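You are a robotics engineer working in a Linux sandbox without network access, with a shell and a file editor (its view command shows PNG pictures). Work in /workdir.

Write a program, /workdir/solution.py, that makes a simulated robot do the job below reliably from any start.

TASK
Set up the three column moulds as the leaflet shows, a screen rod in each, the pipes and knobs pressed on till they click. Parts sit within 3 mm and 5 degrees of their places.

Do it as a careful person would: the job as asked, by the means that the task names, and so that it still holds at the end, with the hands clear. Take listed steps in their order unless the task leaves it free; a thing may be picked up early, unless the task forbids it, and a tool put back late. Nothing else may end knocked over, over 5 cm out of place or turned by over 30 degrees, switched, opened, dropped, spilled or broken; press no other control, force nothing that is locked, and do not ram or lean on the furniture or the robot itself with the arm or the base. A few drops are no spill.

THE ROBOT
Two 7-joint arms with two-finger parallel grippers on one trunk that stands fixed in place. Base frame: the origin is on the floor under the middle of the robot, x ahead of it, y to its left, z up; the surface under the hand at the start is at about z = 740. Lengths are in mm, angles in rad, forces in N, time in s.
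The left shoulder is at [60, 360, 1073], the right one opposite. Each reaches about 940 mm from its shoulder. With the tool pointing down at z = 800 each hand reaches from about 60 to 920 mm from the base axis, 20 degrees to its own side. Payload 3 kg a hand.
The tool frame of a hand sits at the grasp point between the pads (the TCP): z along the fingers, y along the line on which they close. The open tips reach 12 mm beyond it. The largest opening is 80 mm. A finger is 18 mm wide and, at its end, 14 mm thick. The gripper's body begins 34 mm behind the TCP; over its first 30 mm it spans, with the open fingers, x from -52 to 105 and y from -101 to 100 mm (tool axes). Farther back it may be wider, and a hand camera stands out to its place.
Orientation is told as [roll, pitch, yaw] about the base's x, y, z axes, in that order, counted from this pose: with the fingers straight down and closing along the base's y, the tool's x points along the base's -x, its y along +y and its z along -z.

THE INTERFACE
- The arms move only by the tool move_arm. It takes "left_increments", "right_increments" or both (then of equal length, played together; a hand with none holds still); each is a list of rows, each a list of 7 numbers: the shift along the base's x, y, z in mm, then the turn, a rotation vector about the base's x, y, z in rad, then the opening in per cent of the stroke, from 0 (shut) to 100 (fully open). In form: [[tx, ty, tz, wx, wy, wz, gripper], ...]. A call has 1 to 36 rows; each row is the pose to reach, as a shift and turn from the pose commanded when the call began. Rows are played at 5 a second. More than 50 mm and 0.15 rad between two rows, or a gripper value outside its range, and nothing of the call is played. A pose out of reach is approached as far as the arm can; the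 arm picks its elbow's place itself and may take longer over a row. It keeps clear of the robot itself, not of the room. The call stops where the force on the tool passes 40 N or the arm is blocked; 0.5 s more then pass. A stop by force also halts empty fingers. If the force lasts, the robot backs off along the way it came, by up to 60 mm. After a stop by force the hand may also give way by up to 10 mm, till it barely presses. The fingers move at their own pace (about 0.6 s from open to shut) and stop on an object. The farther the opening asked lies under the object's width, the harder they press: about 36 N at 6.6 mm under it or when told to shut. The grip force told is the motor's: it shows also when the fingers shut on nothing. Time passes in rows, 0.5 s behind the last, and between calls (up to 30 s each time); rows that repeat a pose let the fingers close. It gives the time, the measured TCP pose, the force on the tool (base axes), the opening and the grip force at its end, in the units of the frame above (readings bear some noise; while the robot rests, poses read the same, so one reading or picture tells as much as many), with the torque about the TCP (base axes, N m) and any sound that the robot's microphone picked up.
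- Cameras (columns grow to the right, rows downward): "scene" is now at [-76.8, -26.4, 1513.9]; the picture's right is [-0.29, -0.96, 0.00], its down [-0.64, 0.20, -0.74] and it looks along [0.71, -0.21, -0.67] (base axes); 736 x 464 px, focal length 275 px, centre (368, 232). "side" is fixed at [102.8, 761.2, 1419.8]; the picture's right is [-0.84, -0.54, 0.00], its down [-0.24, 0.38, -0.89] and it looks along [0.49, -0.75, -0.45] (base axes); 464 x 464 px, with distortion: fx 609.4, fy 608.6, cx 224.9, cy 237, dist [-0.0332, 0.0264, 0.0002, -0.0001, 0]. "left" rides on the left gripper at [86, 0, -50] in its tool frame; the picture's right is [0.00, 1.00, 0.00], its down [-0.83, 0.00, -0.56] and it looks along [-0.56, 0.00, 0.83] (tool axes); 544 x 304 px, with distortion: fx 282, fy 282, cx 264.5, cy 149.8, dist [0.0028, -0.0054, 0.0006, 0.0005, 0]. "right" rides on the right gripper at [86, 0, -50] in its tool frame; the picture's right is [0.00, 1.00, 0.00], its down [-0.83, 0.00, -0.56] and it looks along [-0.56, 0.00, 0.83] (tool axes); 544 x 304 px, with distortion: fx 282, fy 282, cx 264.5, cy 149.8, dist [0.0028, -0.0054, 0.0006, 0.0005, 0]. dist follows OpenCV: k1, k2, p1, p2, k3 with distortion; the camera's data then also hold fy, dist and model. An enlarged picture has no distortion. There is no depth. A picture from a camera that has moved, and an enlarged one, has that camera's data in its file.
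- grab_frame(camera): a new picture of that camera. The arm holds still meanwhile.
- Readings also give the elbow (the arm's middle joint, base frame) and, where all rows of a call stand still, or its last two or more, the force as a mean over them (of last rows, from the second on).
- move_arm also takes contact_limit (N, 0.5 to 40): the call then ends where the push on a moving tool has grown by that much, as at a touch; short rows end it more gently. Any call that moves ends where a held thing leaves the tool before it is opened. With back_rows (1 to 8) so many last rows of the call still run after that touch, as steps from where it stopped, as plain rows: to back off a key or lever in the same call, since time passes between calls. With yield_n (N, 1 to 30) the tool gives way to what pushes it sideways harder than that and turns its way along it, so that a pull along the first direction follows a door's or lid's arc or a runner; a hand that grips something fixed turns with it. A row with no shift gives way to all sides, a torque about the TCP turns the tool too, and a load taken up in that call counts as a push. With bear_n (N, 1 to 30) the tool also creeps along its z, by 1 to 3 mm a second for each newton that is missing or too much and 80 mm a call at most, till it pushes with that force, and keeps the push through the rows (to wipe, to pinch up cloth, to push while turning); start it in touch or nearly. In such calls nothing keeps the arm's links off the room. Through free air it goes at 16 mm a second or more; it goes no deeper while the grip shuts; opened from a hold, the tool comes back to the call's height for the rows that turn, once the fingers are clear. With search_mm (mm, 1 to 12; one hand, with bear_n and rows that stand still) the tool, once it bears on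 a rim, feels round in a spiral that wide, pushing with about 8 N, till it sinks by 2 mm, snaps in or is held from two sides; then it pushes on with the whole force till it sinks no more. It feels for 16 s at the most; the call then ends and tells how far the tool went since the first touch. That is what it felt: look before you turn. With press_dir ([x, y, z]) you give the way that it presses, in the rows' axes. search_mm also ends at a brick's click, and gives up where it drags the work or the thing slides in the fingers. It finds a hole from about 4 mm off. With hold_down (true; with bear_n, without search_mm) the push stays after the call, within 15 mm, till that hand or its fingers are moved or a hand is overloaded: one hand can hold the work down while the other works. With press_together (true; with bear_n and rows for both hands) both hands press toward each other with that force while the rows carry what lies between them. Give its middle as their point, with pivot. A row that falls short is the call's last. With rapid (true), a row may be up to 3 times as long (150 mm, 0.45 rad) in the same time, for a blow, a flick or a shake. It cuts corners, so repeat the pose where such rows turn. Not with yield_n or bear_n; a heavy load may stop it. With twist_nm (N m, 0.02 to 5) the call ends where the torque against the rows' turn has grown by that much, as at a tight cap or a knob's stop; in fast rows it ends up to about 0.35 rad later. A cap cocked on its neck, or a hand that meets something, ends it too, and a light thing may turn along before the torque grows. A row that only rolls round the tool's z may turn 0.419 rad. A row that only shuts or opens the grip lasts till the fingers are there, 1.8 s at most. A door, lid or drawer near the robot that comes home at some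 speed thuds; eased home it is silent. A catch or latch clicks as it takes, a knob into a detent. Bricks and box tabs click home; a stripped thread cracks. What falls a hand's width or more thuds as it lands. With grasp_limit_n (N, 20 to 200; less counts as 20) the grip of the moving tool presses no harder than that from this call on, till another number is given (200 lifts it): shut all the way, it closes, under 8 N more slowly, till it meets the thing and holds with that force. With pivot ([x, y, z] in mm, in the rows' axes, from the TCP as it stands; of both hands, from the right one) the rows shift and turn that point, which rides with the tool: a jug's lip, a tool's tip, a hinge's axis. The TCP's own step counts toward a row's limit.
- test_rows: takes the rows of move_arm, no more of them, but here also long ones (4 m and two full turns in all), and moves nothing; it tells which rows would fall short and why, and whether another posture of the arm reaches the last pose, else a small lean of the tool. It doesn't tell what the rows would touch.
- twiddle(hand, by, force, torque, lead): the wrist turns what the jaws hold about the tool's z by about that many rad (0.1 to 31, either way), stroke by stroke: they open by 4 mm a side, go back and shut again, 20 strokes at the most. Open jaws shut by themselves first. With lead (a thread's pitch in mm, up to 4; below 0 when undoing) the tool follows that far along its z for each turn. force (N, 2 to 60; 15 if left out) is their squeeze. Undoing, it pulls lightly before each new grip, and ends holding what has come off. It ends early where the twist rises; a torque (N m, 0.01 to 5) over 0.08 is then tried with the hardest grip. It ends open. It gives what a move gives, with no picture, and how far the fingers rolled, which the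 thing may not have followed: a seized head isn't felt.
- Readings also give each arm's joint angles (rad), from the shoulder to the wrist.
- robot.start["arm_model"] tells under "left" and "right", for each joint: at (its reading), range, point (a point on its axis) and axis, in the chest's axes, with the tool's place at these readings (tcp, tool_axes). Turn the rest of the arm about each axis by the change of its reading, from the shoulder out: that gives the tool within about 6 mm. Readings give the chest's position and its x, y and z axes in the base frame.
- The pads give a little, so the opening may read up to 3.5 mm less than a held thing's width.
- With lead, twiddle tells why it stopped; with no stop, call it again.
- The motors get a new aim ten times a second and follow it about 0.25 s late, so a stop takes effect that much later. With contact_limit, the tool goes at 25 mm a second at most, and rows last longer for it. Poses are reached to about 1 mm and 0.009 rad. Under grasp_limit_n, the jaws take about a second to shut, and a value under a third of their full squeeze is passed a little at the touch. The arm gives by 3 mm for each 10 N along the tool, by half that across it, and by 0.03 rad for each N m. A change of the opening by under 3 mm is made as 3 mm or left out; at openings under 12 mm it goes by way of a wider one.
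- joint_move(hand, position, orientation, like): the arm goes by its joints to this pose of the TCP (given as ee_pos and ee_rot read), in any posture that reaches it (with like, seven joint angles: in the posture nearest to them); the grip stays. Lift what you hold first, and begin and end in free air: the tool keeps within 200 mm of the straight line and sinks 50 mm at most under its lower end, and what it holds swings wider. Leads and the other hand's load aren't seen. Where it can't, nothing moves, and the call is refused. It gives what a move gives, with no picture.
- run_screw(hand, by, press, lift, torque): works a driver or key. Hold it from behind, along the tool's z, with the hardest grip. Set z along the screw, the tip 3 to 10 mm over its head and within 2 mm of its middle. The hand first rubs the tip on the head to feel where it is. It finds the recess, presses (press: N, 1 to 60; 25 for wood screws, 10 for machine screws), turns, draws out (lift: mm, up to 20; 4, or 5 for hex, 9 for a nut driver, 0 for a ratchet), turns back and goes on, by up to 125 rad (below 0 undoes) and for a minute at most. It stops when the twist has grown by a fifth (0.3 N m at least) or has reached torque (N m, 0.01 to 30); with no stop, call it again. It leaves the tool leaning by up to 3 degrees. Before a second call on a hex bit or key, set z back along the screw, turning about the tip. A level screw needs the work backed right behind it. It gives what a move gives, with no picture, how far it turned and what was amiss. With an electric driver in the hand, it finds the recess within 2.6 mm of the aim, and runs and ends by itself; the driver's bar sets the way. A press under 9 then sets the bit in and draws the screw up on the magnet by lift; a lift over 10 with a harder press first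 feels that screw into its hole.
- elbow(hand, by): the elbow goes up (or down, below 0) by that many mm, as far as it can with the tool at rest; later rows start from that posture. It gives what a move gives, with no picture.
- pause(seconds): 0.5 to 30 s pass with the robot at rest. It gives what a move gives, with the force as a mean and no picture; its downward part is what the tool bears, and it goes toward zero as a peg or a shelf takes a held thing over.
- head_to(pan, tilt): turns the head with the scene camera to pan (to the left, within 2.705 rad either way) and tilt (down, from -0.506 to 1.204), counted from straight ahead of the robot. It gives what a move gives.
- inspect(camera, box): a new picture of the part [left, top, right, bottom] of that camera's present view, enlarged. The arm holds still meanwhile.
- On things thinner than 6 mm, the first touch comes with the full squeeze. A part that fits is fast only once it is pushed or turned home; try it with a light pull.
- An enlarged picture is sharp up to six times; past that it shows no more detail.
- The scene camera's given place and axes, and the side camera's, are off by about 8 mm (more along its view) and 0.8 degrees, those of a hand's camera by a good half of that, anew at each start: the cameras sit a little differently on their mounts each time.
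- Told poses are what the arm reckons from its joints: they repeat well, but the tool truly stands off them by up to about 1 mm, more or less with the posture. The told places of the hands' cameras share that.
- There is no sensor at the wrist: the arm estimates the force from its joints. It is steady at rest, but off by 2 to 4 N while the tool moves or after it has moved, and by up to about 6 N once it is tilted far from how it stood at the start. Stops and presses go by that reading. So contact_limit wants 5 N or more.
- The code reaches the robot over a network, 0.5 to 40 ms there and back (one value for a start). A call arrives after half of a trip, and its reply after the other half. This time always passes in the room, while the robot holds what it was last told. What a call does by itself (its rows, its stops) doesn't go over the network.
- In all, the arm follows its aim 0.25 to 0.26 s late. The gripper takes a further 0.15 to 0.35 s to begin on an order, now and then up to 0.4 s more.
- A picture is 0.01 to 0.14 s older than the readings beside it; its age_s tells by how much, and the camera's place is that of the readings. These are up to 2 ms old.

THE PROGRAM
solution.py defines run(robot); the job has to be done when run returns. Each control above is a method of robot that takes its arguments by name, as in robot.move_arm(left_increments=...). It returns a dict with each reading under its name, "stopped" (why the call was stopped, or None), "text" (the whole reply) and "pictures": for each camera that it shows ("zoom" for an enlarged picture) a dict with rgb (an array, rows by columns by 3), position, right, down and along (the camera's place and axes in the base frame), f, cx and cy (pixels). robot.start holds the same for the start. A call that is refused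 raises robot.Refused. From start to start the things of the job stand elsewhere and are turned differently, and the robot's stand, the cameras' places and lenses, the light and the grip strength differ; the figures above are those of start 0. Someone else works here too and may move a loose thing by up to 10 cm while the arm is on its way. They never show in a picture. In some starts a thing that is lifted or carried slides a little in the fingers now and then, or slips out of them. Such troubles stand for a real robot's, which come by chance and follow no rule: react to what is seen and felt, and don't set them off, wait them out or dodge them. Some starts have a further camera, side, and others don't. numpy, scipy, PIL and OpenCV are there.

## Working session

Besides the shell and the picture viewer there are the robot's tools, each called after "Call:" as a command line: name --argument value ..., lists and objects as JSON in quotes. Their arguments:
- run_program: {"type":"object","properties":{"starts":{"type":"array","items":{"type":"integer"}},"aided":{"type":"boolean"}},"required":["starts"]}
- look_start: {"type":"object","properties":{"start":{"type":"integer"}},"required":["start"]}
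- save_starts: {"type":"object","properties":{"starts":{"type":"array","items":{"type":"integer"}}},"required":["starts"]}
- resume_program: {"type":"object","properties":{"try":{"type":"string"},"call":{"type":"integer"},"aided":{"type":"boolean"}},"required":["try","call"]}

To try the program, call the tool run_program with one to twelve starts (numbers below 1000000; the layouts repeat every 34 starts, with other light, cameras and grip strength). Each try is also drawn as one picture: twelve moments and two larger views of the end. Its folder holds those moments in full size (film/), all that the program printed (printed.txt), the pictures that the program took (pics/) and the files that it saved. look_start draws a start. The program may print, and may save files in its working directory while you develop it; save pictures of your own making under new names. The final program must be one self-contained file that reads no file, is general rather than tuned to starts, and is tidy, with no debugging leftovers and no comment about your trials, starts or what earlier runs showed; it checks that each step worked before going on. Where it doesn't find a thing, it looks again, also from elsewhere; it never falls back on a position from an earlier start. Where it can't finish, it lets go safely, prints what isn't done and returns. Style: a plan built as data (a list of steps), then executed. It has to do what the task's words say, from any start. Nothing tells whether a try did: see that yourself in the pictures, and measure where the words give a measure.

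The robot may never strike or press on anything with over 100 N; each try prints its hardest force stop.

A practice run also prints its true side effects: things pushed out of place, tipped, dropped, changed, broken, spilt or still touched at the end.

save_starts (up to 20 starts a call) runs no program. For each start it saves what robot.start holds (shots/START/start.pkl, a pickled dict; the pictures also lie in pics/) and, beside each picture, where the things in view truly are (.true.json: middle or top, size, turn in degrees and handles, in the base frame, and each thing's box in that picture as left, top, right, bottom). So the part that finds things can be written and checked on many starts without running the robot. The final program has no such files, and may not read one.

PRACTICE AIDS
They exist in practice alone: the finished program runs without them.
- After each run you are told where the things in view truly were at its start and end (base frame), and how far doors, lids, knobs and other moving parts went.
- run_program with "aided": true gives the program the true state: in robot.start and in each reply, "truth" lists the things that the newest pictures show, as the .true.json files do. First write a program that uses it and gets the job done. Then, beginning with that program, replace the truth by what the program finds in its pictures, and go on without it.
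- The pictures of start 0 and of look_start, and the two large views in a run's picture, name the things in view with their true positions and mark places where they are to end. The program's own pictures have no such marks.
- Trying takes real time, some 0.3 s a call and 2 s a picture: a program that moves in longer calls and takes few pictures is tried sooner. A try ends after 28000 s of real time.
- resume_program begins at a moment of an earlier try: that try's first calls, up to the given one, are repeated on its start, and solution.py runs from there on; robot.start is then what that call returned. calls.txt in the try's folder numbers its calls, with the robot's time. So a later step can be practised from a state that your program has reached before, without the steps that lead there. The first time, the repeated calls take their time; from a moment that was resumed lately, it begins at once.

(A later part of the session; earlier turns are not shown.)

```bash
cd /workdir && cat src/a_shapes.py src/e_plan.py
```

```text
"""Sets up the three column moulds: bungs, pipes, yoke, screen rods, lids and knobs.

Lengths are in mm and poses are 4 x 4 matrices in the robot's base frame. The parts are found
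by fitting their outlines to pictures from the hand cameras, which are first calibrated on the
fixed base plate. Each part is looked at again between the fingers and over its place.
"""
from collections import Counter, namedtuple
from contextlib import suppress
from itertools import islice, product, takewhile

import cv2
import numpy as np
from numpy.linalg import inv, norm
from scipy import ndimage
from scipy.spatial import ConvexHull, cKDTree
from scipy.spatial.transform import Rotation

BENCH = 740.0


# ---------------------------------------------------------------- geometry

def shift(x=0.0, y=0.0, z=0.0):
    pose = np.eye(4)
    pose[:3, 3] = x, y, z
    return pose


def spin(x=0.0, y=0.0, z=0.0):
    pose = np.eye(4)
    pose[:3, :3] = Rotation.from_rotvec([x, y, z]).as_matrix()
    return pose


def turn_of(pose):
    return Rotation.from_matrix(pose[:3, :3]).as_rotvec()


def place_of(pose):
    return pose[:3, 3].copy()


def distance(first, second):
    return norm(first[:2, 3] - second[:2, 3])


def tilt_of(pose):
    return np.arccos(np.clip(pose[2, 2], -1, 1))


def heading_of(pose):
    return np.arctan2(-pose[0, 1], pose[1, 1])


def apply(pose, points):
    return np.asarray(points) @ pose[:3, :3].T + pose[:3, 3]


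def ramp(value, low, high):
    return np.clip((value - low) / (high - low), 0, 1)


def wrap(angle, period=2 * np.pi):
    return (angle + period / 2) % period - period / 2


DOWN = np.diag([-1.0, 1.0, -1.0, 1.0])


def tool_pose(x, y, z, yaw=0.0, lean=0.0):
    """The tool pointing down, leant about the line on which the fingers close."""
    return shift(x, y, z) @ spin(z=yaw) @ spin(y=lean) @ DOWN


def circle(radius, z, x=0.0, y=0.0):
    angle = np.linspace(0, 2 * np.pi, 64, endpoint=False)
    return np.c_[x + radius * np.cos(angle), y + radius * np.sin(angle), np.full(64, float(z))]


def lathe(profile, x=0.0, y=0.0):
    return np.vstack([circle(radius, z, x, y) for radius, z in profile])


def cuboid(xs, ys, zs):
    return np.array(list(product(xs, ys, zs)), float)


def skin(corners, step=5.0):
    """Points spread over the surface of a convex piece."""
    planes = np.unique(ConvexHull(corners).equations.round(3), axis=0)
    axes = [np.linspace(a, b, int((b - a) / step) + 2)
            for a, b in zip(corners.min(0), corners.max(0))]
    grid = cuboid(*axes)
    heights = grid @ planes[:, :3].T + planes[:, 3]
    height = heights.max(1)
    onto = grid - height[:, None] * planes[heights.argmax(1), :3]
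    return onto[abs(height) < step / 2]


def resample(loop, step):
    closed = np.vstack([loop, loop[:1]])
    along = np.r_[0, np.cumsum(norm(np.diff(closed, axis=0), axis=1))]
    marks = np.linspace(0, along[-1], max(12, int(along[-1] / step)), endpoint=False)
    return np.column_stack([np.interp(marks, along, column) for column in closed.T])


# ---------------------------------------------------------------- the parts

# Colours, told by log red/green (a), log blue/green (b) and log brightness (v), all counted
# from the colour of the bench.
TINTS = {
    "orange": lambda a, b, v: ramp(a, 0.35, 0.6) * ramp(b, -0.1, -0.3),
    "ochre": lambda a, b, v: ramp(a, 0.15, 0.3) * ramp(a, 0.7, 0.55) * ramp(b, -0.25, -0.45),
    "pink": lambda a, b, v: ramp(a, 0.2, 0.45) * ramp(b, -0.15, 0.0),
    "blue": lambda a, b, v: ramp(b - a, 0.15, 1.0) - 0.4 * ramp(b - a, 0.1, -0.3),
    "green": lambda a, b, v: ramp(a + b, -0.15, -0.35) * ramp(a, 0.02, -0.08),
    "black": lambda a, b, v: ramp(v, -0.1, -1.8),
    "pale": lambda a, b, v: ramp(a - b, 0.07, 0.17) * ramp(a - b, 0.65, 0.45)
    * ramp(a, 0.0, 0.05) * ramp(v, -0.25, 0.45),
    "bright": lambda a, b, v: 2.5 * v,
}

# A way to hold a part: the width between the pads, the gap left on each side before closing,
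# the least height of the finger tips above the part's foot, the place along the part, the turn
# of the hand, how far the fingers stay short of the middle, and whether the part can be set in
# its place when held so.
Hold = namedtuple("Hold", "width gap low y yaw short final", defaults=(0.0, 0.0, 0.0, True))
ROUND = tuple(np.radians(np.arange(0, 360, 7.5)))


class Shape:
    """A part as convex pieces, with bores through it and rims that show on its faces.

    When it has fallen over it comes to rest in one of its `lies` (degrees from upright), and is
    taken by one of its `waists`. Let go within `sway` degrees of upright, it rights itself.
    """

    def __init__(self, name, tint, pieces, level, metal=(), bores=(), rims=(), holds=(),
                 turns=ROUND, lies=(), waists=(), sway=0):
        self.name, self.tint, self.level, self.body, self.metal = name, tint, level, pieces, metal
        self.pieces = [(piece, tint) for piece in pieces] + [(piece, None) for piece in metal]
        self.bores, self.rims, self.holds, self.turns = bores, rims, holds, turns
        self.lies, self.waists, self.sway = np.radians(lies), waists, np.radians(sway)
        self.round = turns is ROUND
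        self.corners = np.vstack([*pieces, *metal])
        self.cloud = np.vstack([skin(piece) for piece, _ in self.pieces])
        self.height = self.corners[:, 2].max()

    def lie(self, tilt):
        """The pose in which the part touches the ground at a tilt, its middle over the origin."""
        pose = spin(y=tilt) @ shift(z=-self.height / 2)
        return shift(z=-apply(pose, self.corners)[:, 2].min()) @ pose


def bore(radius, low, high, y=0.0):
    return circle(radius, low, y=y), circle(radius, high, y=y)


# A rim is a circle, the side of it that is brighter (1 inside, -1 outside), and the way it faces.
PITCH, POST, PLATE = 80.0, 128.0, 18.0
SOCKETS = (PITCH, 0.0, -PITCH)
BASE = Shape(
    "base", "green", [cuboid((-37.85, 37.85), (-144.8, 144.8), (0.6, PLATE))], PLATE,
    metal=[lathe(profile, y=y) for y in (POST, -POST)
           for profile in ([(8, PLATE), (8, 90)], [(4, 90), (4, 104), (2, 107.2)])],
    rims=[(circle(15.5, PLATE, y=y), -1, 1) for y in SOCKETS]
    + [(circle(3.75, PLATE + 1.7, x, y), 1, 1) for x in (28, -28) for y in (135, -135)],
    turns=(0, np.pi))
BUNG = Shape(
    "bung", "orange",
    [lathe([(13, 0), (15, 2), (15, 10)]), lathe([(27, 10), (28, 11), (28, 21), (27, 22)]),
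     lathe([(22, 22), (22, 30), (19.5, 34)])], 19,
    holds=[Hold(44, 9, 24), Hold(56, 9, 13), Hold(44, 9, 24, short=2, final=False),
           Hold(56, 9, 10, short=8, final=False)],
    lies=(36, 90, 123, 180), waists=[Hold(56, 9, 6)], sway=50)
PIPE = Shape(
    "pipe", "pale", [lathe([(24.7, 0), (25, 0.3), (25, 109.7), (24.7, 110)])], 110,
    bores=[bore(22.3, 0, 110)], rims=[(circle(22.3, 110), -1, 1), (circle(22.3, 0), -1, -1)],
    holds=[Hold(50, 9, 84)], lies=(90,), waists=[Hold(50, 9, 80)], sway=8)
YOKE = Shape(
    "yoke", "ochre",
    [cuboid((-11.8, 11.8), ys, (0, 10))
     for ys in ((-140.7, -108), (-52, -28), (28, 52), (108, 140.7))]
    + [lathe([(32.1, 0), (33, 0.9), (33, 9.1), (32.1, 10)], y=y) for y in SOCKETS], 8,
    bores=[bore(26, 0.9, 9.1, y) for y in SOCKETS] + [bore(5.2, 0, 10, y) for y in (POST, -POST)],
    holds=[Hold(66, 7, 2.5, yaw=np.pi / 2)]
    + [Hold(31, 9, 2.5, PITCH / 2, yaw, final=False) for yaw in (0, np.pi)],
    turns=(0, np.pi))
ROD = Shape(
    "rod", "pink", [lathe([(21.5, 0), (21.5, 4)])], 3,
    metal=[lathe([(3, 4), (3, 139), (1.5, 142)])], holds=[Hold(6, 12, 106)],
    lies=(97.8,), waists=[Hold(6, 8, low) for low in (68, 35, 95)], sway=6)
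LID = Shape(
    "lid", "blue",
    [lathe([(19.8, 0), (21.8, 2.8), (21.8, 8)]), lathe([(27, 8), (28, 9), (28, 19), (27, 20)])], 15,
    rims=[(circle(3.7, 20), -1, 1)], holds=[Hold(56, 9, 11)],
    lies=(90, 180), waists=[Hold(56, 9, 3)], sway=50)
KNOB = Shape(
    "knob", "black",
    [lathe([(11.2, 0), (11.5, 0.5), (11.5, 13), (10.4, 17.5), (7.3, 20.5), (2.6, 22)])], 11,
    holds=[Hold(23, 9, 3)], lies=(90,), waists=[Hold(23, 9, 0)], sway=25)
KIT = {PIPE: 3, ROD: 3, YOKE: 1, BUNG: 3, LID: 3, KNOB: 3}


class Thing:
    def __init__(self, shape, pose):
        self.shape, self.pose = shape, pose
        self.seated = shape is BASE

    def cloud(self):
        return apply(self.pose, self.shape.cloud)

    def middle(self):
        return apply(self.pose, (0, 0, self.shape.height / 2))

    def fallen(self):
        return self.shape.round and tilt_of(self.pose) > 0.45


def finger_boxes(opening):
    return [((-x, x), tuple(sorted((side * opening / 2, side * (opening / 2 + thick)))), zs)
            for side in (1, -1) for x, thick, zs in ((9, 15, (-6, 12)), (10.5, 28, (-34, -6)))]

# ---------------------------------------------------------------- choosing grasps

# One carry: the part, taken at `source` by an arm whose tool has the pose `grip` in the part's
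# frame, and brought to `goal`, which is either its place or a free spot on the bench.
Leg = namedtuple("Leg", "cost arm thing hold grip source goal final")
LEANS = (0.0, 0.17, -0.17, 0.32, -0.32, 0.47, -0.47, 0.6, -0.6)
STEEP_LEANS = (0.67, 0.74, 0.82)
FINE_LEANS = sorted(np.arange(-0.8375, 0.85, 0.025), key=abs)
ROLLS = (0.0, 0.2, -0.2, 0.35, -0.35, 0.5, -0.5)
LEAN_COST, CARRY_COST, STEEPEST = 40.0, 45.0, 1.3


def grip_of(hold, lean):
    """The tool's pose in a standing part's frame."""
    tips = 12 * np.cos(lean) + 9 * abs(np.sin(lean))
    middle = shift(0, hold.y, hold.low + tips) @ spin(z=hold.yaw)
    return middle @ tool_pose(np.sign(lean) * hold.short, 0, 0, lean=lean)


def fallen_grips(part):
    """Yields the ways to take a fallen part so that leaning the hand turns it toward upright."""
    shape, poses = part.shape, [part.pose]
    if shape is PIPE:
        poses.append(part.pose @ shift(z=shape.height) @ spin(y=np.pi))
    upside_down = tilt_of(part.pose) > 3.0
    for pose, hold, roll in product(poses, shape.waists, ROUND[::4] if upside_down else ROLLS):
        heading, tilt = np.arctan2(pose[1, 2], pose[0, 2]), tilt_of(pose)
        pose = shift(*place_of(pose)) @ spin(z=heading) @ spin(y=tilt) @ spin(z=roll)
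        up = pose[2, :3] * (1, 0, 1)
        for lean, yaw in product(np.radians(range(-56, 57, 7)), (0, np.pi)):
            grip = shift(z=hold.low + 12) @ spin(y=-tilt) @ tool_pose(0, 0, 0, yaw, lean)
            lift = lift_off_bench(pose @ grip, opening_of(hold))
            grip = shift(*lift * up / (up @ up)) @ grip
            if (lift < (14 if upside_down else 8.5)
                    and box_gap(apply(inv(grip), shape.cloud), BODY) > 3):
                cost = LEAN_COST * tilt_of(pose @ grip @ DOWN) + 1.5 * lift
                yield cost + 15 * shape.waists.index(hold), pose, grip, hold


def opening_of(hold):
    return min(hold.width + 2 * hold.gap, WIDEST)


def cheapest(legs):
    return min(filter(None, legs), key=lambda leg: leg.cost, default=None)


class Planner:
    """Finds the next carry that brings a part to its place, or nearer to it.

    For a part in a tight corner it tries more leans and higher holds, and leaves less room.
    """

    def __init__(self, bench, arms, tight=False):
        self.bench, self.arms, self.tight = bench, arms, tight
        self.least_gap = 0.1 if tight else 2.5

    def stance(self, arm, turns, pose, hold, grip, cloud, other_end=None):
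        """The cost of the best way to hold a part at a pose, and the pose turned to suit it."""
        if norm(place_of(pose) - arm.shoulder) > STRETCH + FLANGE + 100:
            return None
        options = []
        for turn in turns:
            turned = pose @ spin(z=turn)
            tool = turned @ grip
            slack, (yaw, off) = arm.slack(tool), arm.yaw(tool)
            outward = yaw - np.arctan2(*(tool[:3, 3] - arm.shoulder)[1::-1])
            swing = 0.0 if other_end is None else yaw - arm.yaw(other_end @ grip)[0]
            if slack > 1.5 and off < YAW_PLAY and not self.bench.blocks(tool):
                options.append((0.4 * max(25 - slack, 0) + 2 * abs(outward) + swing ** 2, turned))
        best, near = None, cloud[norm(cloud[:, :2] - pose[:2, 3], axis=1) < 400]
        for cost, turned in sorted(options, key=lambda option: option[0]):
            if best and cost > best[0]:
                break
            gap = arm.clearance(turned @ grip, opening_of(hold), near)
            cost += 0.04 * (FAR - gap) ** 2 + 4 * max(8 - gap, 0)
            if gap > self.least_gap and (best is None or cost < best[0]):
                best = cost, turned
        return best

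    def puts(self, shape, seat):
        """The ways to hold a part in its place, the best first."""
        cloud, legs = self.bench.cloud(), []
        holds = [hold for hold in shape.holds if hold.final]
        for lean, arm, hold in product(LEANS, self.arms, holds):
            grip = grip_of(hold, lean)
            put = self.stance(arm, shape.turns, seat, hold, grip, cloud)
            if put:
                cost = put[0] + LEAN_COST * abs(lean) + 3 * holds.index(hold)
                legs.append(Leg(cost, arm, None, hold, grip, None, put[1], True))
        return sorted(legs, key=lambda leg: leg.cost)

    def direct(self, thing, pose, puts):
        """The best carry from a pose on the bench straight to the part's place."""
        cloud, best = self.bench.cloud([thing]), None
        for put in puts:
            if best and put.cost > best.cost:
                break
            take = self.stance(put.arm, thing.shape.turns, pose, put.hold, put.grip, cloud,
                               put.goal)
            if take:
                leg = put._replace(cost=put.cost + take[0], thing=thing, source=take[1])
                best = cheapest([best, leg])
        return best

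    def takes(self, thing, without=()):
        """The ways to pick a part up at all, the best first."""
        shape, cloud, legs = thing.shape, self.bench.cloud((thing, *without)), []
        if thing.fallen():
            turns, ways = [0.0], fallen_grips(thing)
        else:
            turns, leans, holds = shape.turns, LEANS + STEEP_LEANS, shape.holds
            if self.tight:
                leans = FINE_LEANS
                holds = [hold._replace(gap=7, low=hold.low + 2) for hold in holds]
            ways = [(LEAN_COST * abs(lean) + hold.short, thing.pose, grip_of(hold, lean), hold)
                    for lean, hold in product(leans, holds)]
        for (cost, pose, grip, hold), arm in product(ways, self.arms):
            cost += 10 * self.arms.index(arm)
            if legs and not thing.fallen() and cost > cheapest(legs).cost + 15:
                continue
            take = self.stance(arm, turns, pose, hold, grip, cloud)
            if take:
                legs.append(Leg(cost + take[0], arm, thing, hold, grip, take[1], None, False))
        return sorted(legs, key=lambda leg: leg.cost)

    def spots(self, thing, tilt, cloud):
        """Free poses on the bench for a part at a tilt, the near and roomy ones first."""
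        bench, shape, found = self.bench, thing.shape, []
        foot = apply(shape.lie(tilt), shape.cloud[::max(1, len(shape.cloud) // 80)]) * (1, 1, 0)
        if shape.round:
            foot = np.vstack([foot, circle(norm(foot, axis=1).max(), 0)])
        others, clutter = cKDTree(cloud[:, :2]), cKDTree(bench.clutter[:, :2])
        yaws = [0.0] if shape.round else np.radians([0, 30, -30, 60, -60, 90])
        for x, y, yaw in product(XS[::12], YS[::12], yaws):
            pose = shift(x, y, BENCH) @ spin(z=yaw)
            points = apply(pose, foot)
            if bench.holds(points, 20).all():
                room = min(tree.query(points[:, :2], distance_upper_bound=110)[0].min() - margin
                           for tree, margin in ((others, 0), (clutter, 25)))
                if room > 20:
                    way = 0.1 * distance(pose, thing.pose) + 10 * abs(yaw)
                    found.append((way - min(room, 70), pose))
        return [pose for _, pose in sorted(found, key=lambda pair: pair[0])]

    def landings(self, take, tilt, spots, cloud):
        """Yields carries that leave a part at one of some spots, as low as the hand allows."""
        lie = take.thing.shape.lie(tilt)
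        lie = shift(z=lift_off_bench(shift(z=BENCH) @ lie @ take.grip, opening_of(take.hold))) @ lie
        for k, spot in enumerate(spots):
            turns = take.thing.shape.turns
            if take.thing.fallen() and tilt == tilt_of(take.thing.pose):
                # A lying part is raised most easily when its top points to the shoulder.
                inward = np.arctan2(*(take.arm.shoulder - place_of(spot))[1::-1])
                turns = inward + np.linspace(-0.6, 0.6, 7)
            put = self.stance(take.arm, turns, spot, take.hold, lie @ take.grip, cloud,
                              take.source @ inv(lie))
            if put:
                cost = take.cost + put[0] + 0.03 * distance(spot, take.source)
                yield k, take._replace(cost=CARRY_COST + cost, goal=put[1] @ lie)

    def relay(self, thing, worth):
        """The best carry to a free spot, given what it costs to go on from each spot."""
        cloud, legs, onward = self.bench.cloud([thing]), [], {}
        tilt = tilt_of(thing.pose) * thing.fallen()
        spots = self.spots(thing, tilt, cloud)
        for take in self.takes(thing)[:6]:
            for k, leg in self.landings(take, tilt, spots, cloud):
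                if k not in onward:
                    onward[k] = worth(leg.goal)
                if onward[k] is not None:
                    legs.append(leg._replace(cost=leg.cost + onward[k]))
                if len(legs) >= 10:
                    break
            if legs:
                break
        return cheapest(legs)

    def tipping(self, part, takes, tilts):
        """The best carry that leaves a fallen part at one of some tilts."""
        cloud, options = self.bench.cloud([part]), []
        spots = {tilt: self.spots(part, tilt, cloud)[:60] for tilt in tilts}
        for take, tilt in product(takes, tilts):
            tool = shift(z=BENCH) @ part.shape.lie(tilt) @ take.grip
            lift, lean = lift_off_bench(tool, opening_of(take.hold)), tilt_of(tool @ DOWN)
            if lift < 9 and lean < STEEPEST:
                options.append((take.cost + 100 * tilt + 2 * lift + LEAN_COST * lean ** 2,
                                take, tilt))
        for _, take, tilt in sorted(options, key=lambda option: option[0])[:40]:
            legs = [leg for _, leg in islice(self.landings(take, tilt, spots[tilt], cloud), 6)]
            for leg in sorted(legs, key=lambda leg: leg.cost)[:2]:
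                if leg.arm.reaches([leg.source @ leg.grip, leg.goal @ leg.grip]):
                    return leg
        return None

    def righting(self, part):
        """The best carry that turns a fallen part upright, or else as near to that as can be."""
        shape, now, takes = part.shape, tilt_of(part.pose), self.takes(part)
        lower = [lie + over for lie in shape.lies for over in (0, 0.08)
                 if shape.sway < lie < now - 0.3]
        for tilts in (np.linspace(0, shape.sway, 4), lower, [now]):
            leg = self.tipping(part, takes, tilts)
            if leg:
                return leg
        return self.clear_way(part)

    def refuge(self, arm):
        """A free spot for the part that an arm holds."""
        part, cloud = Thing(arm.load.shape, arm.pose() @ arm.held), self.bench.cloud()
        take = Leg(0.0, arm, part, arm.hold, inv(arm.held), part.pose, None, False)
        tilt = tilt_of(part.pose) * part.fallen()
        legs = self.landings(take, tilt, self.spots(part, tilt, cloud), cloud)
        best = cheapest(leg for _, leg in islice(legs, 10))
        if best is None:
            raise Stuck(f"there is no room to set the {part.shape.name} down")
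        return best.goal

    def clear_way(self, part):
        """The best carry that takes another loose part out of the way of this one."""
        others = [other for other in self.bench.loose() if other is not part]

        def gap(take, other, pose):
            return take.arm.clearance(take.source @ take.grip, opening_of(take.hold),
                                      apply(pose, other.shape.cloud))

        def blockers(take):
            return [other for other in others if gap(take, other, other.pose) <= self.least_gap]

        takes = sorted(self.takes(part, others),
                       key=lambda take: take.cost + CARRY_COST * len(blockers(take)))
        for take in takes[:4]:
            rest = take.cost + CARRY_COST * len(blockers(take))
            best = cheapest(self.relay(other, lambda spot: rest if gap(take, other, spot) > FAR - 1
                                       else None) for other in blockers(take))
            if best:
                return best
        return None

    def placing(self, parts, puts):
        """The best carry that takes one of some standing parts to its place, or nearer to it."""
        best = cheapest(self.direct(part, part.pose, puts) for part in parts)
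        if best and best.cost < puts[0].cost + CARRY_COST:
            return best
        for part in parts:
            def onward(spot):
                leg = self.direct(part, spot, puts)
                return leg and leg.cost

            best = cheapest([best, self.relay(part, onward)])
        return best or cheapest(self.clear_way(part) for part in parts)

    def next_leg(self, shape, seat):
        puts, footprint = self.puts(shape, seat), cKDTree(apply(seat, shape.cloud)[:, :2])

        def gap(part):
            return footprint.query(part.cloud()[:, :2])[0].min()

        nearest, parts = min(self.bench.loose(), key=gap, default=None), self.bench.loose(shape)
        if nearest and (not puts or gap(nearest) < 3):
            return self.relay(nearest, lambda spot: 0 if distance(spot, seat) > 150 else None)
        leg = self.placing([part for part in parts if not part.fallen()], puts)
        for part in filter(Thing.fallen, parts):
            leg = leg or self.righting(part)
        return leg
```

```bash
cd /workdir && cat src/b_vision.py src/c_bench.py
```

```text
# ---------------------------------------------------------------- vision

CELL = 2.0
XS, YS = np.arange(480, 1040, CELL), np.arange(-880, 320, CELL)
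CELLS = np.stack(np.meshgrid(XS, YS, [0.0], indexing="ij"), -1)[:, :, 0].astype(np.float32)
Edges = namedtuple("Edges", "points slopes gaps weights clear metal")


class Match(namedtuple("Match", "seen share")):
    """How much of a thing's outline a view can judge, and the share of that which it shows."""

    @property
    def merit(self):
        return self.seen * self.share


def fill(image, outline, value):
    corners = np.int32(np.clip(outline, -2e4, 2e4) * 16)
    cv2.fillConvexPoly(image, corners, value, shift=4)


def hull_of(pixels):
    return cv2.convexHull(np.float32(pixels), returnPoints=False)[:, 0]


def blot(size, hulls, holes):
    """The mask of some convex outlines, less what shows through both ends of each hole."""
    mask = np.zeros(size, np.uint8)
    for hull in hulls:
        fill(mask, hull, 1)
    for ends in holes:
        first, second = (blot(size, [end], ()) for end in ends)
        mask[cv2.erode(first & second, np.ones((2, 2))) > 0] = 0
    return mask


def sample(image, pixels):
    pixels = np.float32(np.clip(pixels, -1e4, 1e4))
    return cv2.remap(image, pixels[..., 0], pixels[..., 1], cv2.INTER_LINEAR,
                     borderMode=cv2.BORDER_REPLICATE)


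class Camera:
    """What is learnt about a hand's camera: how it is off its told pose, and the bench's colour."""

    def __init__(self):
        self.error = np.eye(4)
        self.bench = None


class View:
    """A picture with the pose of the camera and of the fingers that show in it."""

    def __init__(self, camera, picture, tool, opening):
        self.camera, self.tool = camera, tool
        self.f = picture["f"]
        self.centre = np.array([picture["cx"], picture["cy"]]) - 0.5
        rgb = np.ascontiguousarray(picture["rgb"])
        if picture.get("dist") is not None:
            lens = np.array([[self.f, 0, self.centre[0]], [0, self.f, self.centre[1]], [0, 0, 1]])
            maps = cv2.initUndistortRectifyMap(lens, np.array(picture["dist"], float), None, lens,
                                               rgb.shape[1::-1], cv2.CV_32FC2)[0]
            rgb = sample(rgb, maps)
        self.rgb, self.size = np.float32(rgb), rgb.shape[:2]
        axes = np.column_stack([picture[name] for name in ("right", "down", "along")])
        self.told = shift(*picture["position"]) @ spin(*turn_of(axes))
        self.fingers = [apply(tool, cuboid(*(np.add(span, (-1.5, 1.5)) for span in box)))
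                        for box in finger_boxes(opening)]
        if camera.bench is None:
            camera.bench = self.bench_colour()
        self.bench = camera.bench
        a, b, v = self.colours(cv2.blur(self.rgb, (3, 3))[::3, ::3])
        bare = np.hypot(a, b) < 0.06
        if bare.mean() > 0.05:
            self.bench = camera.bench * np.exp(np.clip(np.median(v[bare]), -0.4, 0.5))

    def pose(self):
        return self.told @ self.camera.error

    def project(self, points):
        """The pixels at which points show; those behind the camera land far outside."""
        local = apply(inv(self.pose()), points)
        return self.centre + self.f * local[..., :2] / np.maximum(local[..., 2:], 2.0)

    def ground(self, pixels, height):
        """The points at a height that show at some pixels."""
        pose, flat = self.pose(), (pixels - self.centre) / self.f
        rays = flat @ pose[:3, :2].T + pose[:3, 2]
        return pose[:3, 3] + rays * (height - pose[2, 3]) / np.minimum(rays[..., 2:], -0.01)

    def grain(self, thing):
        """The size of a pixel at a thing."""
        return norm(place_of(thing.pose) - place_of(self.pose())) / self.f

    def inside(self, pixels, margin=0):
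        return ((pixels > margin) & (pixels < np.array(self.size[::-1]) - 1 - margin)).all(-1)

    def bench_colour(self):
        pixels = self.project(CELLS[40:180:3, ::3] + (0, 0, BENCH))
        colours = sample(cv2.blur(self.rgb, (3, 3)), pixels)[self.inside(pixels)]
        logs = np.log(colours + 6)
        hues = logs[:, ::2] - logs[:, 1:2]
        crowd = cKDTree(hues).query_ball_point(hues, 0.04, return_length=True)
        return np.median(colours[norm(hues - hues[crowd.argmax()], axis=1) < 0.06], axis=0)

    def colours(self, rgb):
        red, green, blue = np.moveaxis(np.log((rgb + 6) / (self.bench + 6)), -1, 0)
        return red - green, blue - green, (red + green + blue) / 3

    def mask(self, thing, pieces):
        corners = [self.project(apply(thing.pose, piece)) for piece in pieces]
        holes = [[self.project(apply(thing.pose, end)) for end in ends]
                 for ends in thing.shape.bores]
        return blot(self.size, [pixels[hull_of(pixels)] for pixels in corners], holes)

    def cover(self, things):
        """For each pixel, the top height of the tallest piece or finger that shows in it."""
        tops = np.zeros(self.size, np.float32)
        for thing in things:
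            if not self.inside(self.project(thing.cloud()[::7]), -30).any():
                continue
            pieces = [piece for piece, _ in thing.shape.pieces]
            for group in [pieces] if thing.shape.bores else [[piece] for piece in pieces]:
                top = apply(thing.pose, np.vstack(group))[:, 2].max()
                np.maximum(tops, self.mask(thing, group) * np.float32(top), out=tops)
        for finger in self.fingers:
            pixels = self.project(finger)
            fill(tops, pixels[hull_of(pixels)], 1e4)
        return cv2.dilate(tops, np.ones((5, 5)))

    def outline(self, thing):
        """Yields the tint, points, pixels and outward normals of a thing's edges in this view."""
        shape, eye = thing.shape, place_of(self.pose())
        loops = []
        for piece, tint in shape.pieces:
            points = apply(thing.pose, piece)
            loops.append((points[hull_of(self.project(points))], 1, tint))
        loops += [(apply(thing.pose, end), -1, shape.tint) for ends in shape.bores for end in ends]
        for rim, side, facing in shape.rims:
            points = apply(thing.pose, rim)
            if facing * (eye - points[0]) @ thing.pose[:3, 2] > 0:
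                loops.append((points, side, "bright"))
        own = self.mask(thing, [piece for piece, _ in shape.pieces])
        step = np.clip(5 * self.grain(thing), 0.6, 1.5) * (1 if shape.round else 1.6)
        groups = {}
        for loop, side, tint in loops:
            points = resample(loop, step)
            pixels = self.project(points)
            ahead = np.roll(pixels, -1, 0) - np.roll(pixels, 1, 0)
            normals = ahead[:, ::-1] * (1, -1) / (norm(ahead, axis=1)[:, None] + 1e-9)
            normals *= side * np.sign(((pixels - pixels.mean(0)) * normals).sum())
            free = sample(own, (pixels + 2 * normals)[None])[0] == 0
            groups.setdefault(tint, []).append(
                np.c_[points, pixels, normals][free | (tint == "bright")])
        for tint, parts in groups.items():
            table = np.vstack(parts)
            if len(table):
                yield tint, table[:, :3], table[:, 3:5], table[:, 5:]

    def edges(self, thing, window, cover):
        """Looks for the thing's edges within a window (mm) of where its pose puts them."""
        to_camera, found, total = inv(self.pose()), [], 0
        for tint, points, pixels, normals in self.outline(thing):
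            total += len(points) * (tint is not None)
            keep = self.inside(pixels, 4) & (sample(cover, pixels[None])[0] < points[:, 2] + 3)
            if not keep.any():
                continue
            points, pixels, normals = points[keep], pixels[keep], normals[keep]
            local = apply(to_camera, points)
            grain = local[:, 2] / self.f
            gaps, weights, clear = self.search(pixels, normals, window / np.median(grain), tint)
            slopes = np.c_[normals, -(normals * local[:, :2]).sum(1) / local[:, 2]]
            metal = np.full(len(points), tint is None)
            found.append((points, slopes, gaps * grain, weights, clear, metal))
        if not found:
            return None, 0.0
        edges = Edges(*(np.concatenate(column) for column in zip(*found)))
        return edges, edges.clear.sum() / max(total, 1)

    def search(self, pixels, normals, window, tint):
        """The offset of the best edge along each normal, its weight, and whether it tells."""
        window = max(window, 1.5)
        steps = np.arange(-window - 4, window + 4.1, 0.5)
        lines = pixels[:, None] + steps[:, None] * normals[:, None]
        across = (normals[:, ::-1] * (1, -1))[:, None]
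        profile = sum(sample(self.rgb, lines + k * across) for k in (-1, 0, 1)) / 3
        rise = 2 * norm(ndimage.gaussian_filter1d(profile, 1.6, axis=1, order=1), axis=2)
        contrast, clear = np.ones_like(rise), np.zeros(len(pixels), bool)
        if tint:
            level = ndimage.uniform_filter1d(TINTS[tint](*self.colours(profile)), 3, axis=1)
            contrast = np.clip(np.roll(level, 5, 1) - np.roll(level, -5, 1), 0, 1)
            middle = len(steps) // 2
            clear = (level[:, middle + 5:].min(1) < 0.5) | (tint == "bright")
        before, after = np.roll(rise, 1, 1), np.roll(rise, -1, 1)
        peak = (rise >= before) & (rise > after) & (abs(steps) <= window + 1)
        merit = peak * np.sqrt(rise) * (contrast + 0.05) * np.exp(-0.5 * (steps / window) ** 2)
        best = np.arange(len(pixels)), merit.argmax(1)
        bend = np.minimum(before[best] - 2 * rise[best] + after[best], -1e-6)
        gaps = steps[best[1]] + np.clip(0.25 * (before[best] - after[best]) / bend, -0.5, 0.5)
        weights = peak[best] * ramp(rise[best], 1.0, 5.0) * ramp(contrast[best], 0.02, 0.3)
        return gaps, weights, clear | (weights > 0.5) & (tint is not None)

    def match(self, thing, others, metal=False):
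        """How well a thing's coloured pieces, or else its metal ones, show where it is put."""
        near = max(0.7, 1.1 * self.grain(thing))
        cover = self.cover([other for other in others if other is not thing])
        edges, seen = self.edges(thing, near, cover)
        judged = [] if edges is None else edges.metal if metal else edges.clear
        if np.sum(judged) < 12:
            return Match(0.0, 0.0)
        shows = (abs(edges.gaps) < near) & (edges.weights > 0.3)
        return Match(1.0 if metal else seen, shows[judged].mean())

    def unknown(self, tint, known):
        """How far each pixel has a tint, where no known thing accounts for it."""
        return np.clip(2 * TINTS[tint](*self.colours(self.rgb)), 0, 1) * (self.cover(known) == 0)

    def from_above(self, image, height):
        """An image of this view laid onto the grid of cells at a height, and where it is valid."""
        pixels = self.project(CELLS + np.float32((0, 0, height)))
        return sample(np.float32(image), pixels), self.inside(pixels)


def fit(views, things, others, spread, windows, frame=None, camera_spread=(0,) * 6):
    """Moves things, and the camera if it is given a spread, till the outlines lie on the edges.

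    A spread tells how far each of three shifts and three turns is expected to be off, along the
    base's axes at the thing's foot unless a frame is given.
    """
    camera, error = views[0].camera, views[0].camera.error
    starts = [thing.pose for thing in things]
    frames = [shift(*place_of(pose)) if frame is None else frame for pose in starts]
    scale = np.r_[camera_spread, np.tile(spread, len(things))]
    covers = {(view, thing): view.cover([other for other in others if other is not thing])
              for view in views for thing in things}
    state = np.zeros(len(scale))
    for window in windows:
        rows, gaps, weights = [], [], []
        for (view, thing), cover in covers.items():
            edges, _ = view.edges(thing, window, cover)
            if edges is None:
                continue
            k = things.index(thing)
            own = edges.slopes @ view.pose()[:3, :3].T @ frames[k][:3, :3]
            block = np.zeros((len(own), len(scale)))
            block[:, :3] = -edges.slopes
            block[:, 3:6] = -np.cross(apply(inv(view.pose()), edges.points), edges.slopes)
            block[:, 6 * k + 6:6 * k + 9] = own
            block[:, 6 * k + 9:6 * k + 12] = np.cross(apply(inv(frames[k]), edges.points), own)
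            rows.append(block * scale)
            gaps.append(edges.gaps)
            weights.append(edges.weights * np.where(edges.metal, 0.3, 1))
        if not rows:
            return
        rows, gaps, weights = np.vstack(rows), np.concatenate(gaps), np.concatenate(weights)
        step = np.zeros(len(scale))
        for slack in (1.0, 0.5, 0.3, 0.3):
            trust = 4 * weights / (1 + ((gaps - rows @ step) / (slack * window)) ** 2)
            trust /= max(1.0, window) ** 2
            step = np.linalg.solve(rows.T * trust @ rows + np.eye(len(scale)),
                                   rows.T * trust @ gaps - state)
        state += step
        moves = [shift(*move[:3]) @ spin(*move[3:]) for move in (state * scale).reshape(-1, 6)]
        camera.error = error @ moves[0]
        for thing, start, axes, move in zip(things, starts, frames, moves[1:]):
            thing.pose = axes @ move @ inv(axes) @ start


def template(shape, pose):
    """A filter that answers to the shape seen from above, with other colours round it."""
    half = int((norm(apply(pose, shape.cloud)[:, :2], axis=1).max() + 12) / CELL)

    def flat(points):
        return apply(pose, points)[:, 1::-1] / CELL + half

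    pieces = [flat(piece) for piece, tint in shape.pieces if tint]
    body = blot((2 * half + 1,) * 2, [piece[hull_of(piece)] for piece in pieces],
                [[flat(end) for end in ends] for ends in shape.bores])
    away = ndimage.distance_transform_edt(body == 0) * CELL
    border = (away > 3) & (away < 11)
    return np.float32(body / body.sum() - border / border.sum())


def candidates(view, shape, known, allowed=True, most=6):
    """Likely poses of a shape standing on the bench, the best first."""
    image, valid = view.from_above(view.unknown(shape.tint, known), BENCH + shape.level)
    image *= valid
    poses = [spin(z=yaw) for yaw in ([0] if shape.round else np.radians(np.arange(-90, 90, 4)))]
    scores = np.array([cv2.filter2D(image, -1, template(shape, pose)) for pose in poses])
    best, found = scores.max(0) * allowed, []
    while len(found) < most and best.max() > 0.15:
        i, j = np.unravel_index(best.argmax(), best.shape)
        found.append(shift(XS[i], YS[j], BENCH) @ poses[scores[:, i, j].argmax()])
        cv2.circle(best, (int(j), int(i)), int((20 if shape.round else 50) / CELL), 0, -1)
    return found


def centroid(mask):
    moments = cv2.moments(mask, binaryImage=True)
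    return np.array([moments["m10"], moments["m01"]]) / moments["m00"]


def explain(view, shape, level, patch, valid):
    """The poses, standing or fallen, in which a shape covers a patch of the picture best."""
    headings = np.linspace(0, 2 * np.pi, max(24, int(0.6 * np.ptp(shape.corners))), endpoint=False)
    centre, found = centroid(patch), []
    for tilt in (0, *shape.lies):
        rated = []
        for heading in headings[:1 if shape.round and tilt % np.pi == 0 else None]:
            thing = Thing(shape, shift(z=level) @ spin(z=heading) @ shape.lie(tilt))
            middle = apply(thing.pose, np.vstack(shape.body).mean(0))
            target, now = view.ground(centre, middle[2]), middle
            for _ in range(2):
                thing.pose = shift(*target - now) @ thing.pose
                mask = view.mask(thing, shape.body) & valid
                now = view.ground(centroid(mask), middle[2]) if mask.any() else target
            rated.append(((mask & patch).sum() / (mask | patch).sum(), thing.pose))
        rated.sort(key=lambda pair: -pair[0])
        found += rated[:20 if shape.metal else 4]
    best = max(overlap for overlap, _ in found)
    return [pose for overlap, pose in found if overlap > max(0.45, best - 0.2)]


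def guesses(view, shape, level, known, valid):
    """Poses on a level in which a shape would account for the patches of its colour in a view."""
    valid = np.uint8(valid & (view.cover(known) == 0))
    tinted = cv2.morphologyEx(np.uint8(view.unknown(shape.tint, known) > 0.5), cv2.MORPH_CLOSE,
                              np.ones((3, 3)))
    _, labels, stats, centres = cv2.connectedComponentsWithStats(tinted & valid)
    grains = norm(view.ground(centres, level) - place_of(view.pose()), axis=1) / view.f
    widths = np.sort(np.ptp(np.vstack(shape.body), axis=0))
    sizes = stats[:, cv2.CC_STAT_AREA] * grains ** 2 / (widths[1] * widths[2])
    return [pose for label in np.nonzero((sizes > 0.06) & (sizes < 2))[0] if label
            for pose in explain(view, shape, level, np.uint8(labels == label), valid)]

# ---------------------------------------------------------------- the bench

RESTING, LEANING = (5, 5, 0, 0, 0, 0.08), (5, 5, 8, 0.2, 0.2, 0.1)
CLUTTER_HEIGHT = 72.0
SHEET_SLOPE = 1.8


class Bench:
    """Where the base and the parts are, and what else stands on the bench."""

    def __init__(self, base):
        self.base, self.things = base, [base]
        self.front, self.back = np.full(len(YS), XS[0]), np.full(len(YS), XS[-1])
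        self.clutter, self.blocked = np.zeros((0, 3)), []

    def loose(self, shape=None):
        return [thing for thing in self.things
                if not thing.seated and shape in (None, thing.shape)]

    def missing(self, shape):
        return KIT[shape] - sum(thing.shape is shape for thing in self.things)

    def cloud(self, without=()):
        return np.vstack([self.clutter]
                         + [thing.cloud() for thing in self.things if thing not in without])

    def holds(self, points, margin=0.0):
        """Whether points lie over the open part of the bench."""
        column = np.clip(np.int32((points[..., 1] - YS[0]) / CELL), 0, len(YS) - 1)
        x = points[..., 0]
        return (x > self.front[column] + margin) & (x < self.back[column] - margin)

    def blocks(self, tool):
        """Whether a tool's pose is much like one that a hand has failed to get to."""
        return any(norm(place_of(off)) < 12 and norm(turn_of(off)) < 0.3
                   for off in (inv(pose) @ tool for pose in self.blocked))

    def right_end(self):
        return YS[np.argmax(self.back > XS[0])] - 2 * CELL

    def find_edges(self, views):
        """Finds how far the bare bench reaches to the front and to the back."""
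        parts = cKDTree(self.cloud()[:, :2])
        bare = parts.query(CELLS[..., :2], distance_upper_bound=8)[0] < 8
        for view in views:
            image, valid = view.from_above(self.sort_pixels(view)[0], BENCH)
            bare |= valid & (image > 0.5)
        labels, _ = ndimage.label(ndimage.binary_opening(bare, np.ones((3, 3))))
        bare = labels == np.bincount(labels[labels > 0]).argmax()
        back = ndimage.grey_closing(np.where(bare, XS[:, None], XS[0]).max(0), 45)
        self.back = ndimage.grey_opening(back, 25)
        front = np.where(bare, XS[:, None], XS[-1]).min(0)
        self.front = ndimage.grey_opening(front, 45)

    @staticmethod
    def sort_pixels(view):
        """Masks of bare bench, of brown card, which lies flat, and of what is too dark to tell."""
        rgb = cv2.GaussianBlur(view.rgb, (0, 0), 1.2)
        a, b, v = view.colours(rgb)
        bare = (a - b < 0.1 + 0.3 * np.clip(v, 0, 0.3)) & (a - b > -0.4) & (abs(a + b) < 0.2)
        return bare & (rgb.max(2) < 235), (a - b > 0.5) & (v > 0), v < -1.0

    def map_clutter(self, views):
        """Makes a cloud of all that is no part: boxes, card, and the sheets that lean behind."""
        shape = CELLS.shape[:2]
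        seen, bare, card = (np.zeros((2, *shape), bool) for _ in range(3))
        for view in views:
            *kinds, dark = self.sort_pixels(view)
            layers = np.dstack([(view.cover(self.things) == 0) & ~dark, *kinds])
            for k, height in enumerate((0, CLUTTER_HEIGHT)):
                image, valid = view.from_above(layers, BENCH + height)
                valid &= image[..., 0] > 0.9
                seen[k] |= valid
                bare[k] |= valid & (image[..., 1] > 0.5)
                card[k] |= valid & (image[..., 2] > 0.5)
        within, patch = self.holds(CELLS, 4), np.ones((9, 9))
        solid = seen & ~bare & ~card
        feet = ndimage.binary_opening(solid[0] & within, patch)
        boxes = ndimage.binary_opening(solid[1], patch) & within
        boxes &= ndimage.maximum_filter(feet, (23, 9), origin=(-9, 0))
        labels, count = ndimage.label(boxes)
        cells = [np.argwhere(labels == label + 1)[:, ::-1] for label in range(count)]
        boxes = blot(shape, [some[hull_of(some)] for some in cells if len(some) > 400], ())
        heights = np.clip((XS[:, None] - self.back) * SHEET_SLOPE, 0, 304)
        heights[:, self.back <= XS[0]] = 304
        heights[:, seen[0].mean(0) < 0.1] = 0
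        heights = np.maximum(heights, 2.0 * ndimage.binary_opening(card[0] & ~bare[0], patch))
        heights = np.maximum(heights, CLUTTER_HEIGHT * boxes)
        tops = ndimage.maximum_filter(heights, 3)[::4, ::4, None]
        lows = ndimage.minimum_filter(tops, 3)
        levels = np.arange(0, 300, 8.0)
        i, j, k = np.nonzero((tops > 0) & (levels <= tops) & (levels > lows - 8))
        self.clutter = np.c_[XS[4 * i], YS[4 * j], BENCH + levels[k]]

    def locate(self, views, thing, instead=None):
        """Fits a thing that rests on the bench to the views, and tells how well it matches."""
        others = [other for other in self.things if other is not instead]
        fit(views, [thing], others, RESTING, (6, 4, 2.5, 1.5, 1))
        return max((view.match(thing, others) for view in views), key=lambda match: match.merit)

    def confirm(self, views, things):
        """Looks for things where they were, and forgets those that are plainly gone."""
        for thing in things:
            near = [view for view in views if view.match(thing, self.things).seen > 0.3]
            if not near:
                continue
            trial = Thing(thing.shape, thing.pose)
            match = self.locate(near, trial, thing)
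            if match.share > 0.55:
                thing.pose = trial.pose
            elif match.seen > 0.55 and match.share < 0.4:
                self.things.remove(thing)

    def search(self, views, least=0.35):
        """Looks for the parts whose places are not known."""
        for shape in filter(self.missing, KIT):
            trials = []
            for view in views:
                for pose in candidates(view, shape, self.things, self.holds(CELLS, -10)):
                    trial = Thing(shape, pose)
                    trials.append((self.locate([view], trial), trial))
            for match, trial in sorted(trials, key=lambda pair: -pair[0].merit):
                if (self.missing(shape) and match.share > 0.72 and match.merit > least
                        and self.has_room(trial)):
                    self.locate(views, trial)
                    self.things.append(trial)

    def guesses(self, view, shape, level=BENCH):
        pixels = np.moveaxis(np.indices(view.size)[::-1], 0, -1)
        return guesses(view, shape, level, self.things, self.holds(view.ground(pixels, level)))

    def suspects(self, view, shape):
        """What may be a missing part, standing or fallen, the likeliest first."""
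        poses = candidates(view, shape, self.things, self.holds(CELLS, -10))
        trials = [Thing(shape, pose) for pose in poses + self.guesses(view, shape)]
        rated = [(self.locate([view], trial), trial) for trial in trials]
        found = []
        for match, trial in sorted(rated, key=lambda pair: -pair[0].merit):
            if (match.share > 0.55 and match.merit > 0.3 and self.has_room(trial)
                    and all(norm(trial.middle() - other.middle()) > 20 + shape.height
                            for other in found)):
                found.append(trial)
        return found

    def rate(self, views, thing):
        """The share of a thing's outline that several views show where it is put."""
        matches = [view.match(thing, self.things, metal) for view in views
                   for metal in {False, bool(thing.shape.metal)}]
        return sum(match.merit for match in matches) / (sum(match.seen for match in matches) + 0.1)

    def identify(self, views, suspects):
        """Tells from close views how a part lies, and adds it if it is there.

        The suspects are the poses that it is thought to have, on the bench or over a seat.
        """
        shape, middle = suspects[0].shape, suspects[0].middle()
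        raised = suspects[0].cloud()[:, 2].min() > BENCH + 6
        trials = [Thing(shape, pose) for view in views
                  for pose in self.guesses(view, shape, BENCH + PLATE * raised)]
        trials = suspects + [trial for trial in trials
                             if norm((trial.middle() - middle)[:2]) < 30 + shape.height]
        for spread in (RESTING, LEANING):
            for trial in trials:
                fit(views, [trial], self.things, spread, (9, 6, 4, 2.5, 1.5, 1, 0.7))
            trials = sorted(trials, key=lambda trial: 0.03 * trial.fallen()
                            - self.rate(views, trial))[:10]
            share = self.rate(views, trials[0])
            if share > 0.8 and not raised:
                break
        if (share > 0.7) if raised else (share > 0.62 and self.has_room(trials[0])):
            self.things.append(trials[0])

    def has_room(self, thing):
        """Whether a thing could be where it seems to be, without sharing space with another."""
        solid = self.cloud()
        gaps = cKDTree(solid[solid[:, 2] > BENCH + 3]).query(thing.cloud())[0]
        over = self.clutter[self.clutter[:, 2] > BENCH + 3, :2] - thing.middle()[:2]
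        return (gaps < 3).mean() < 0.06 and not (norm(over, axis=1) < 6).any()
```

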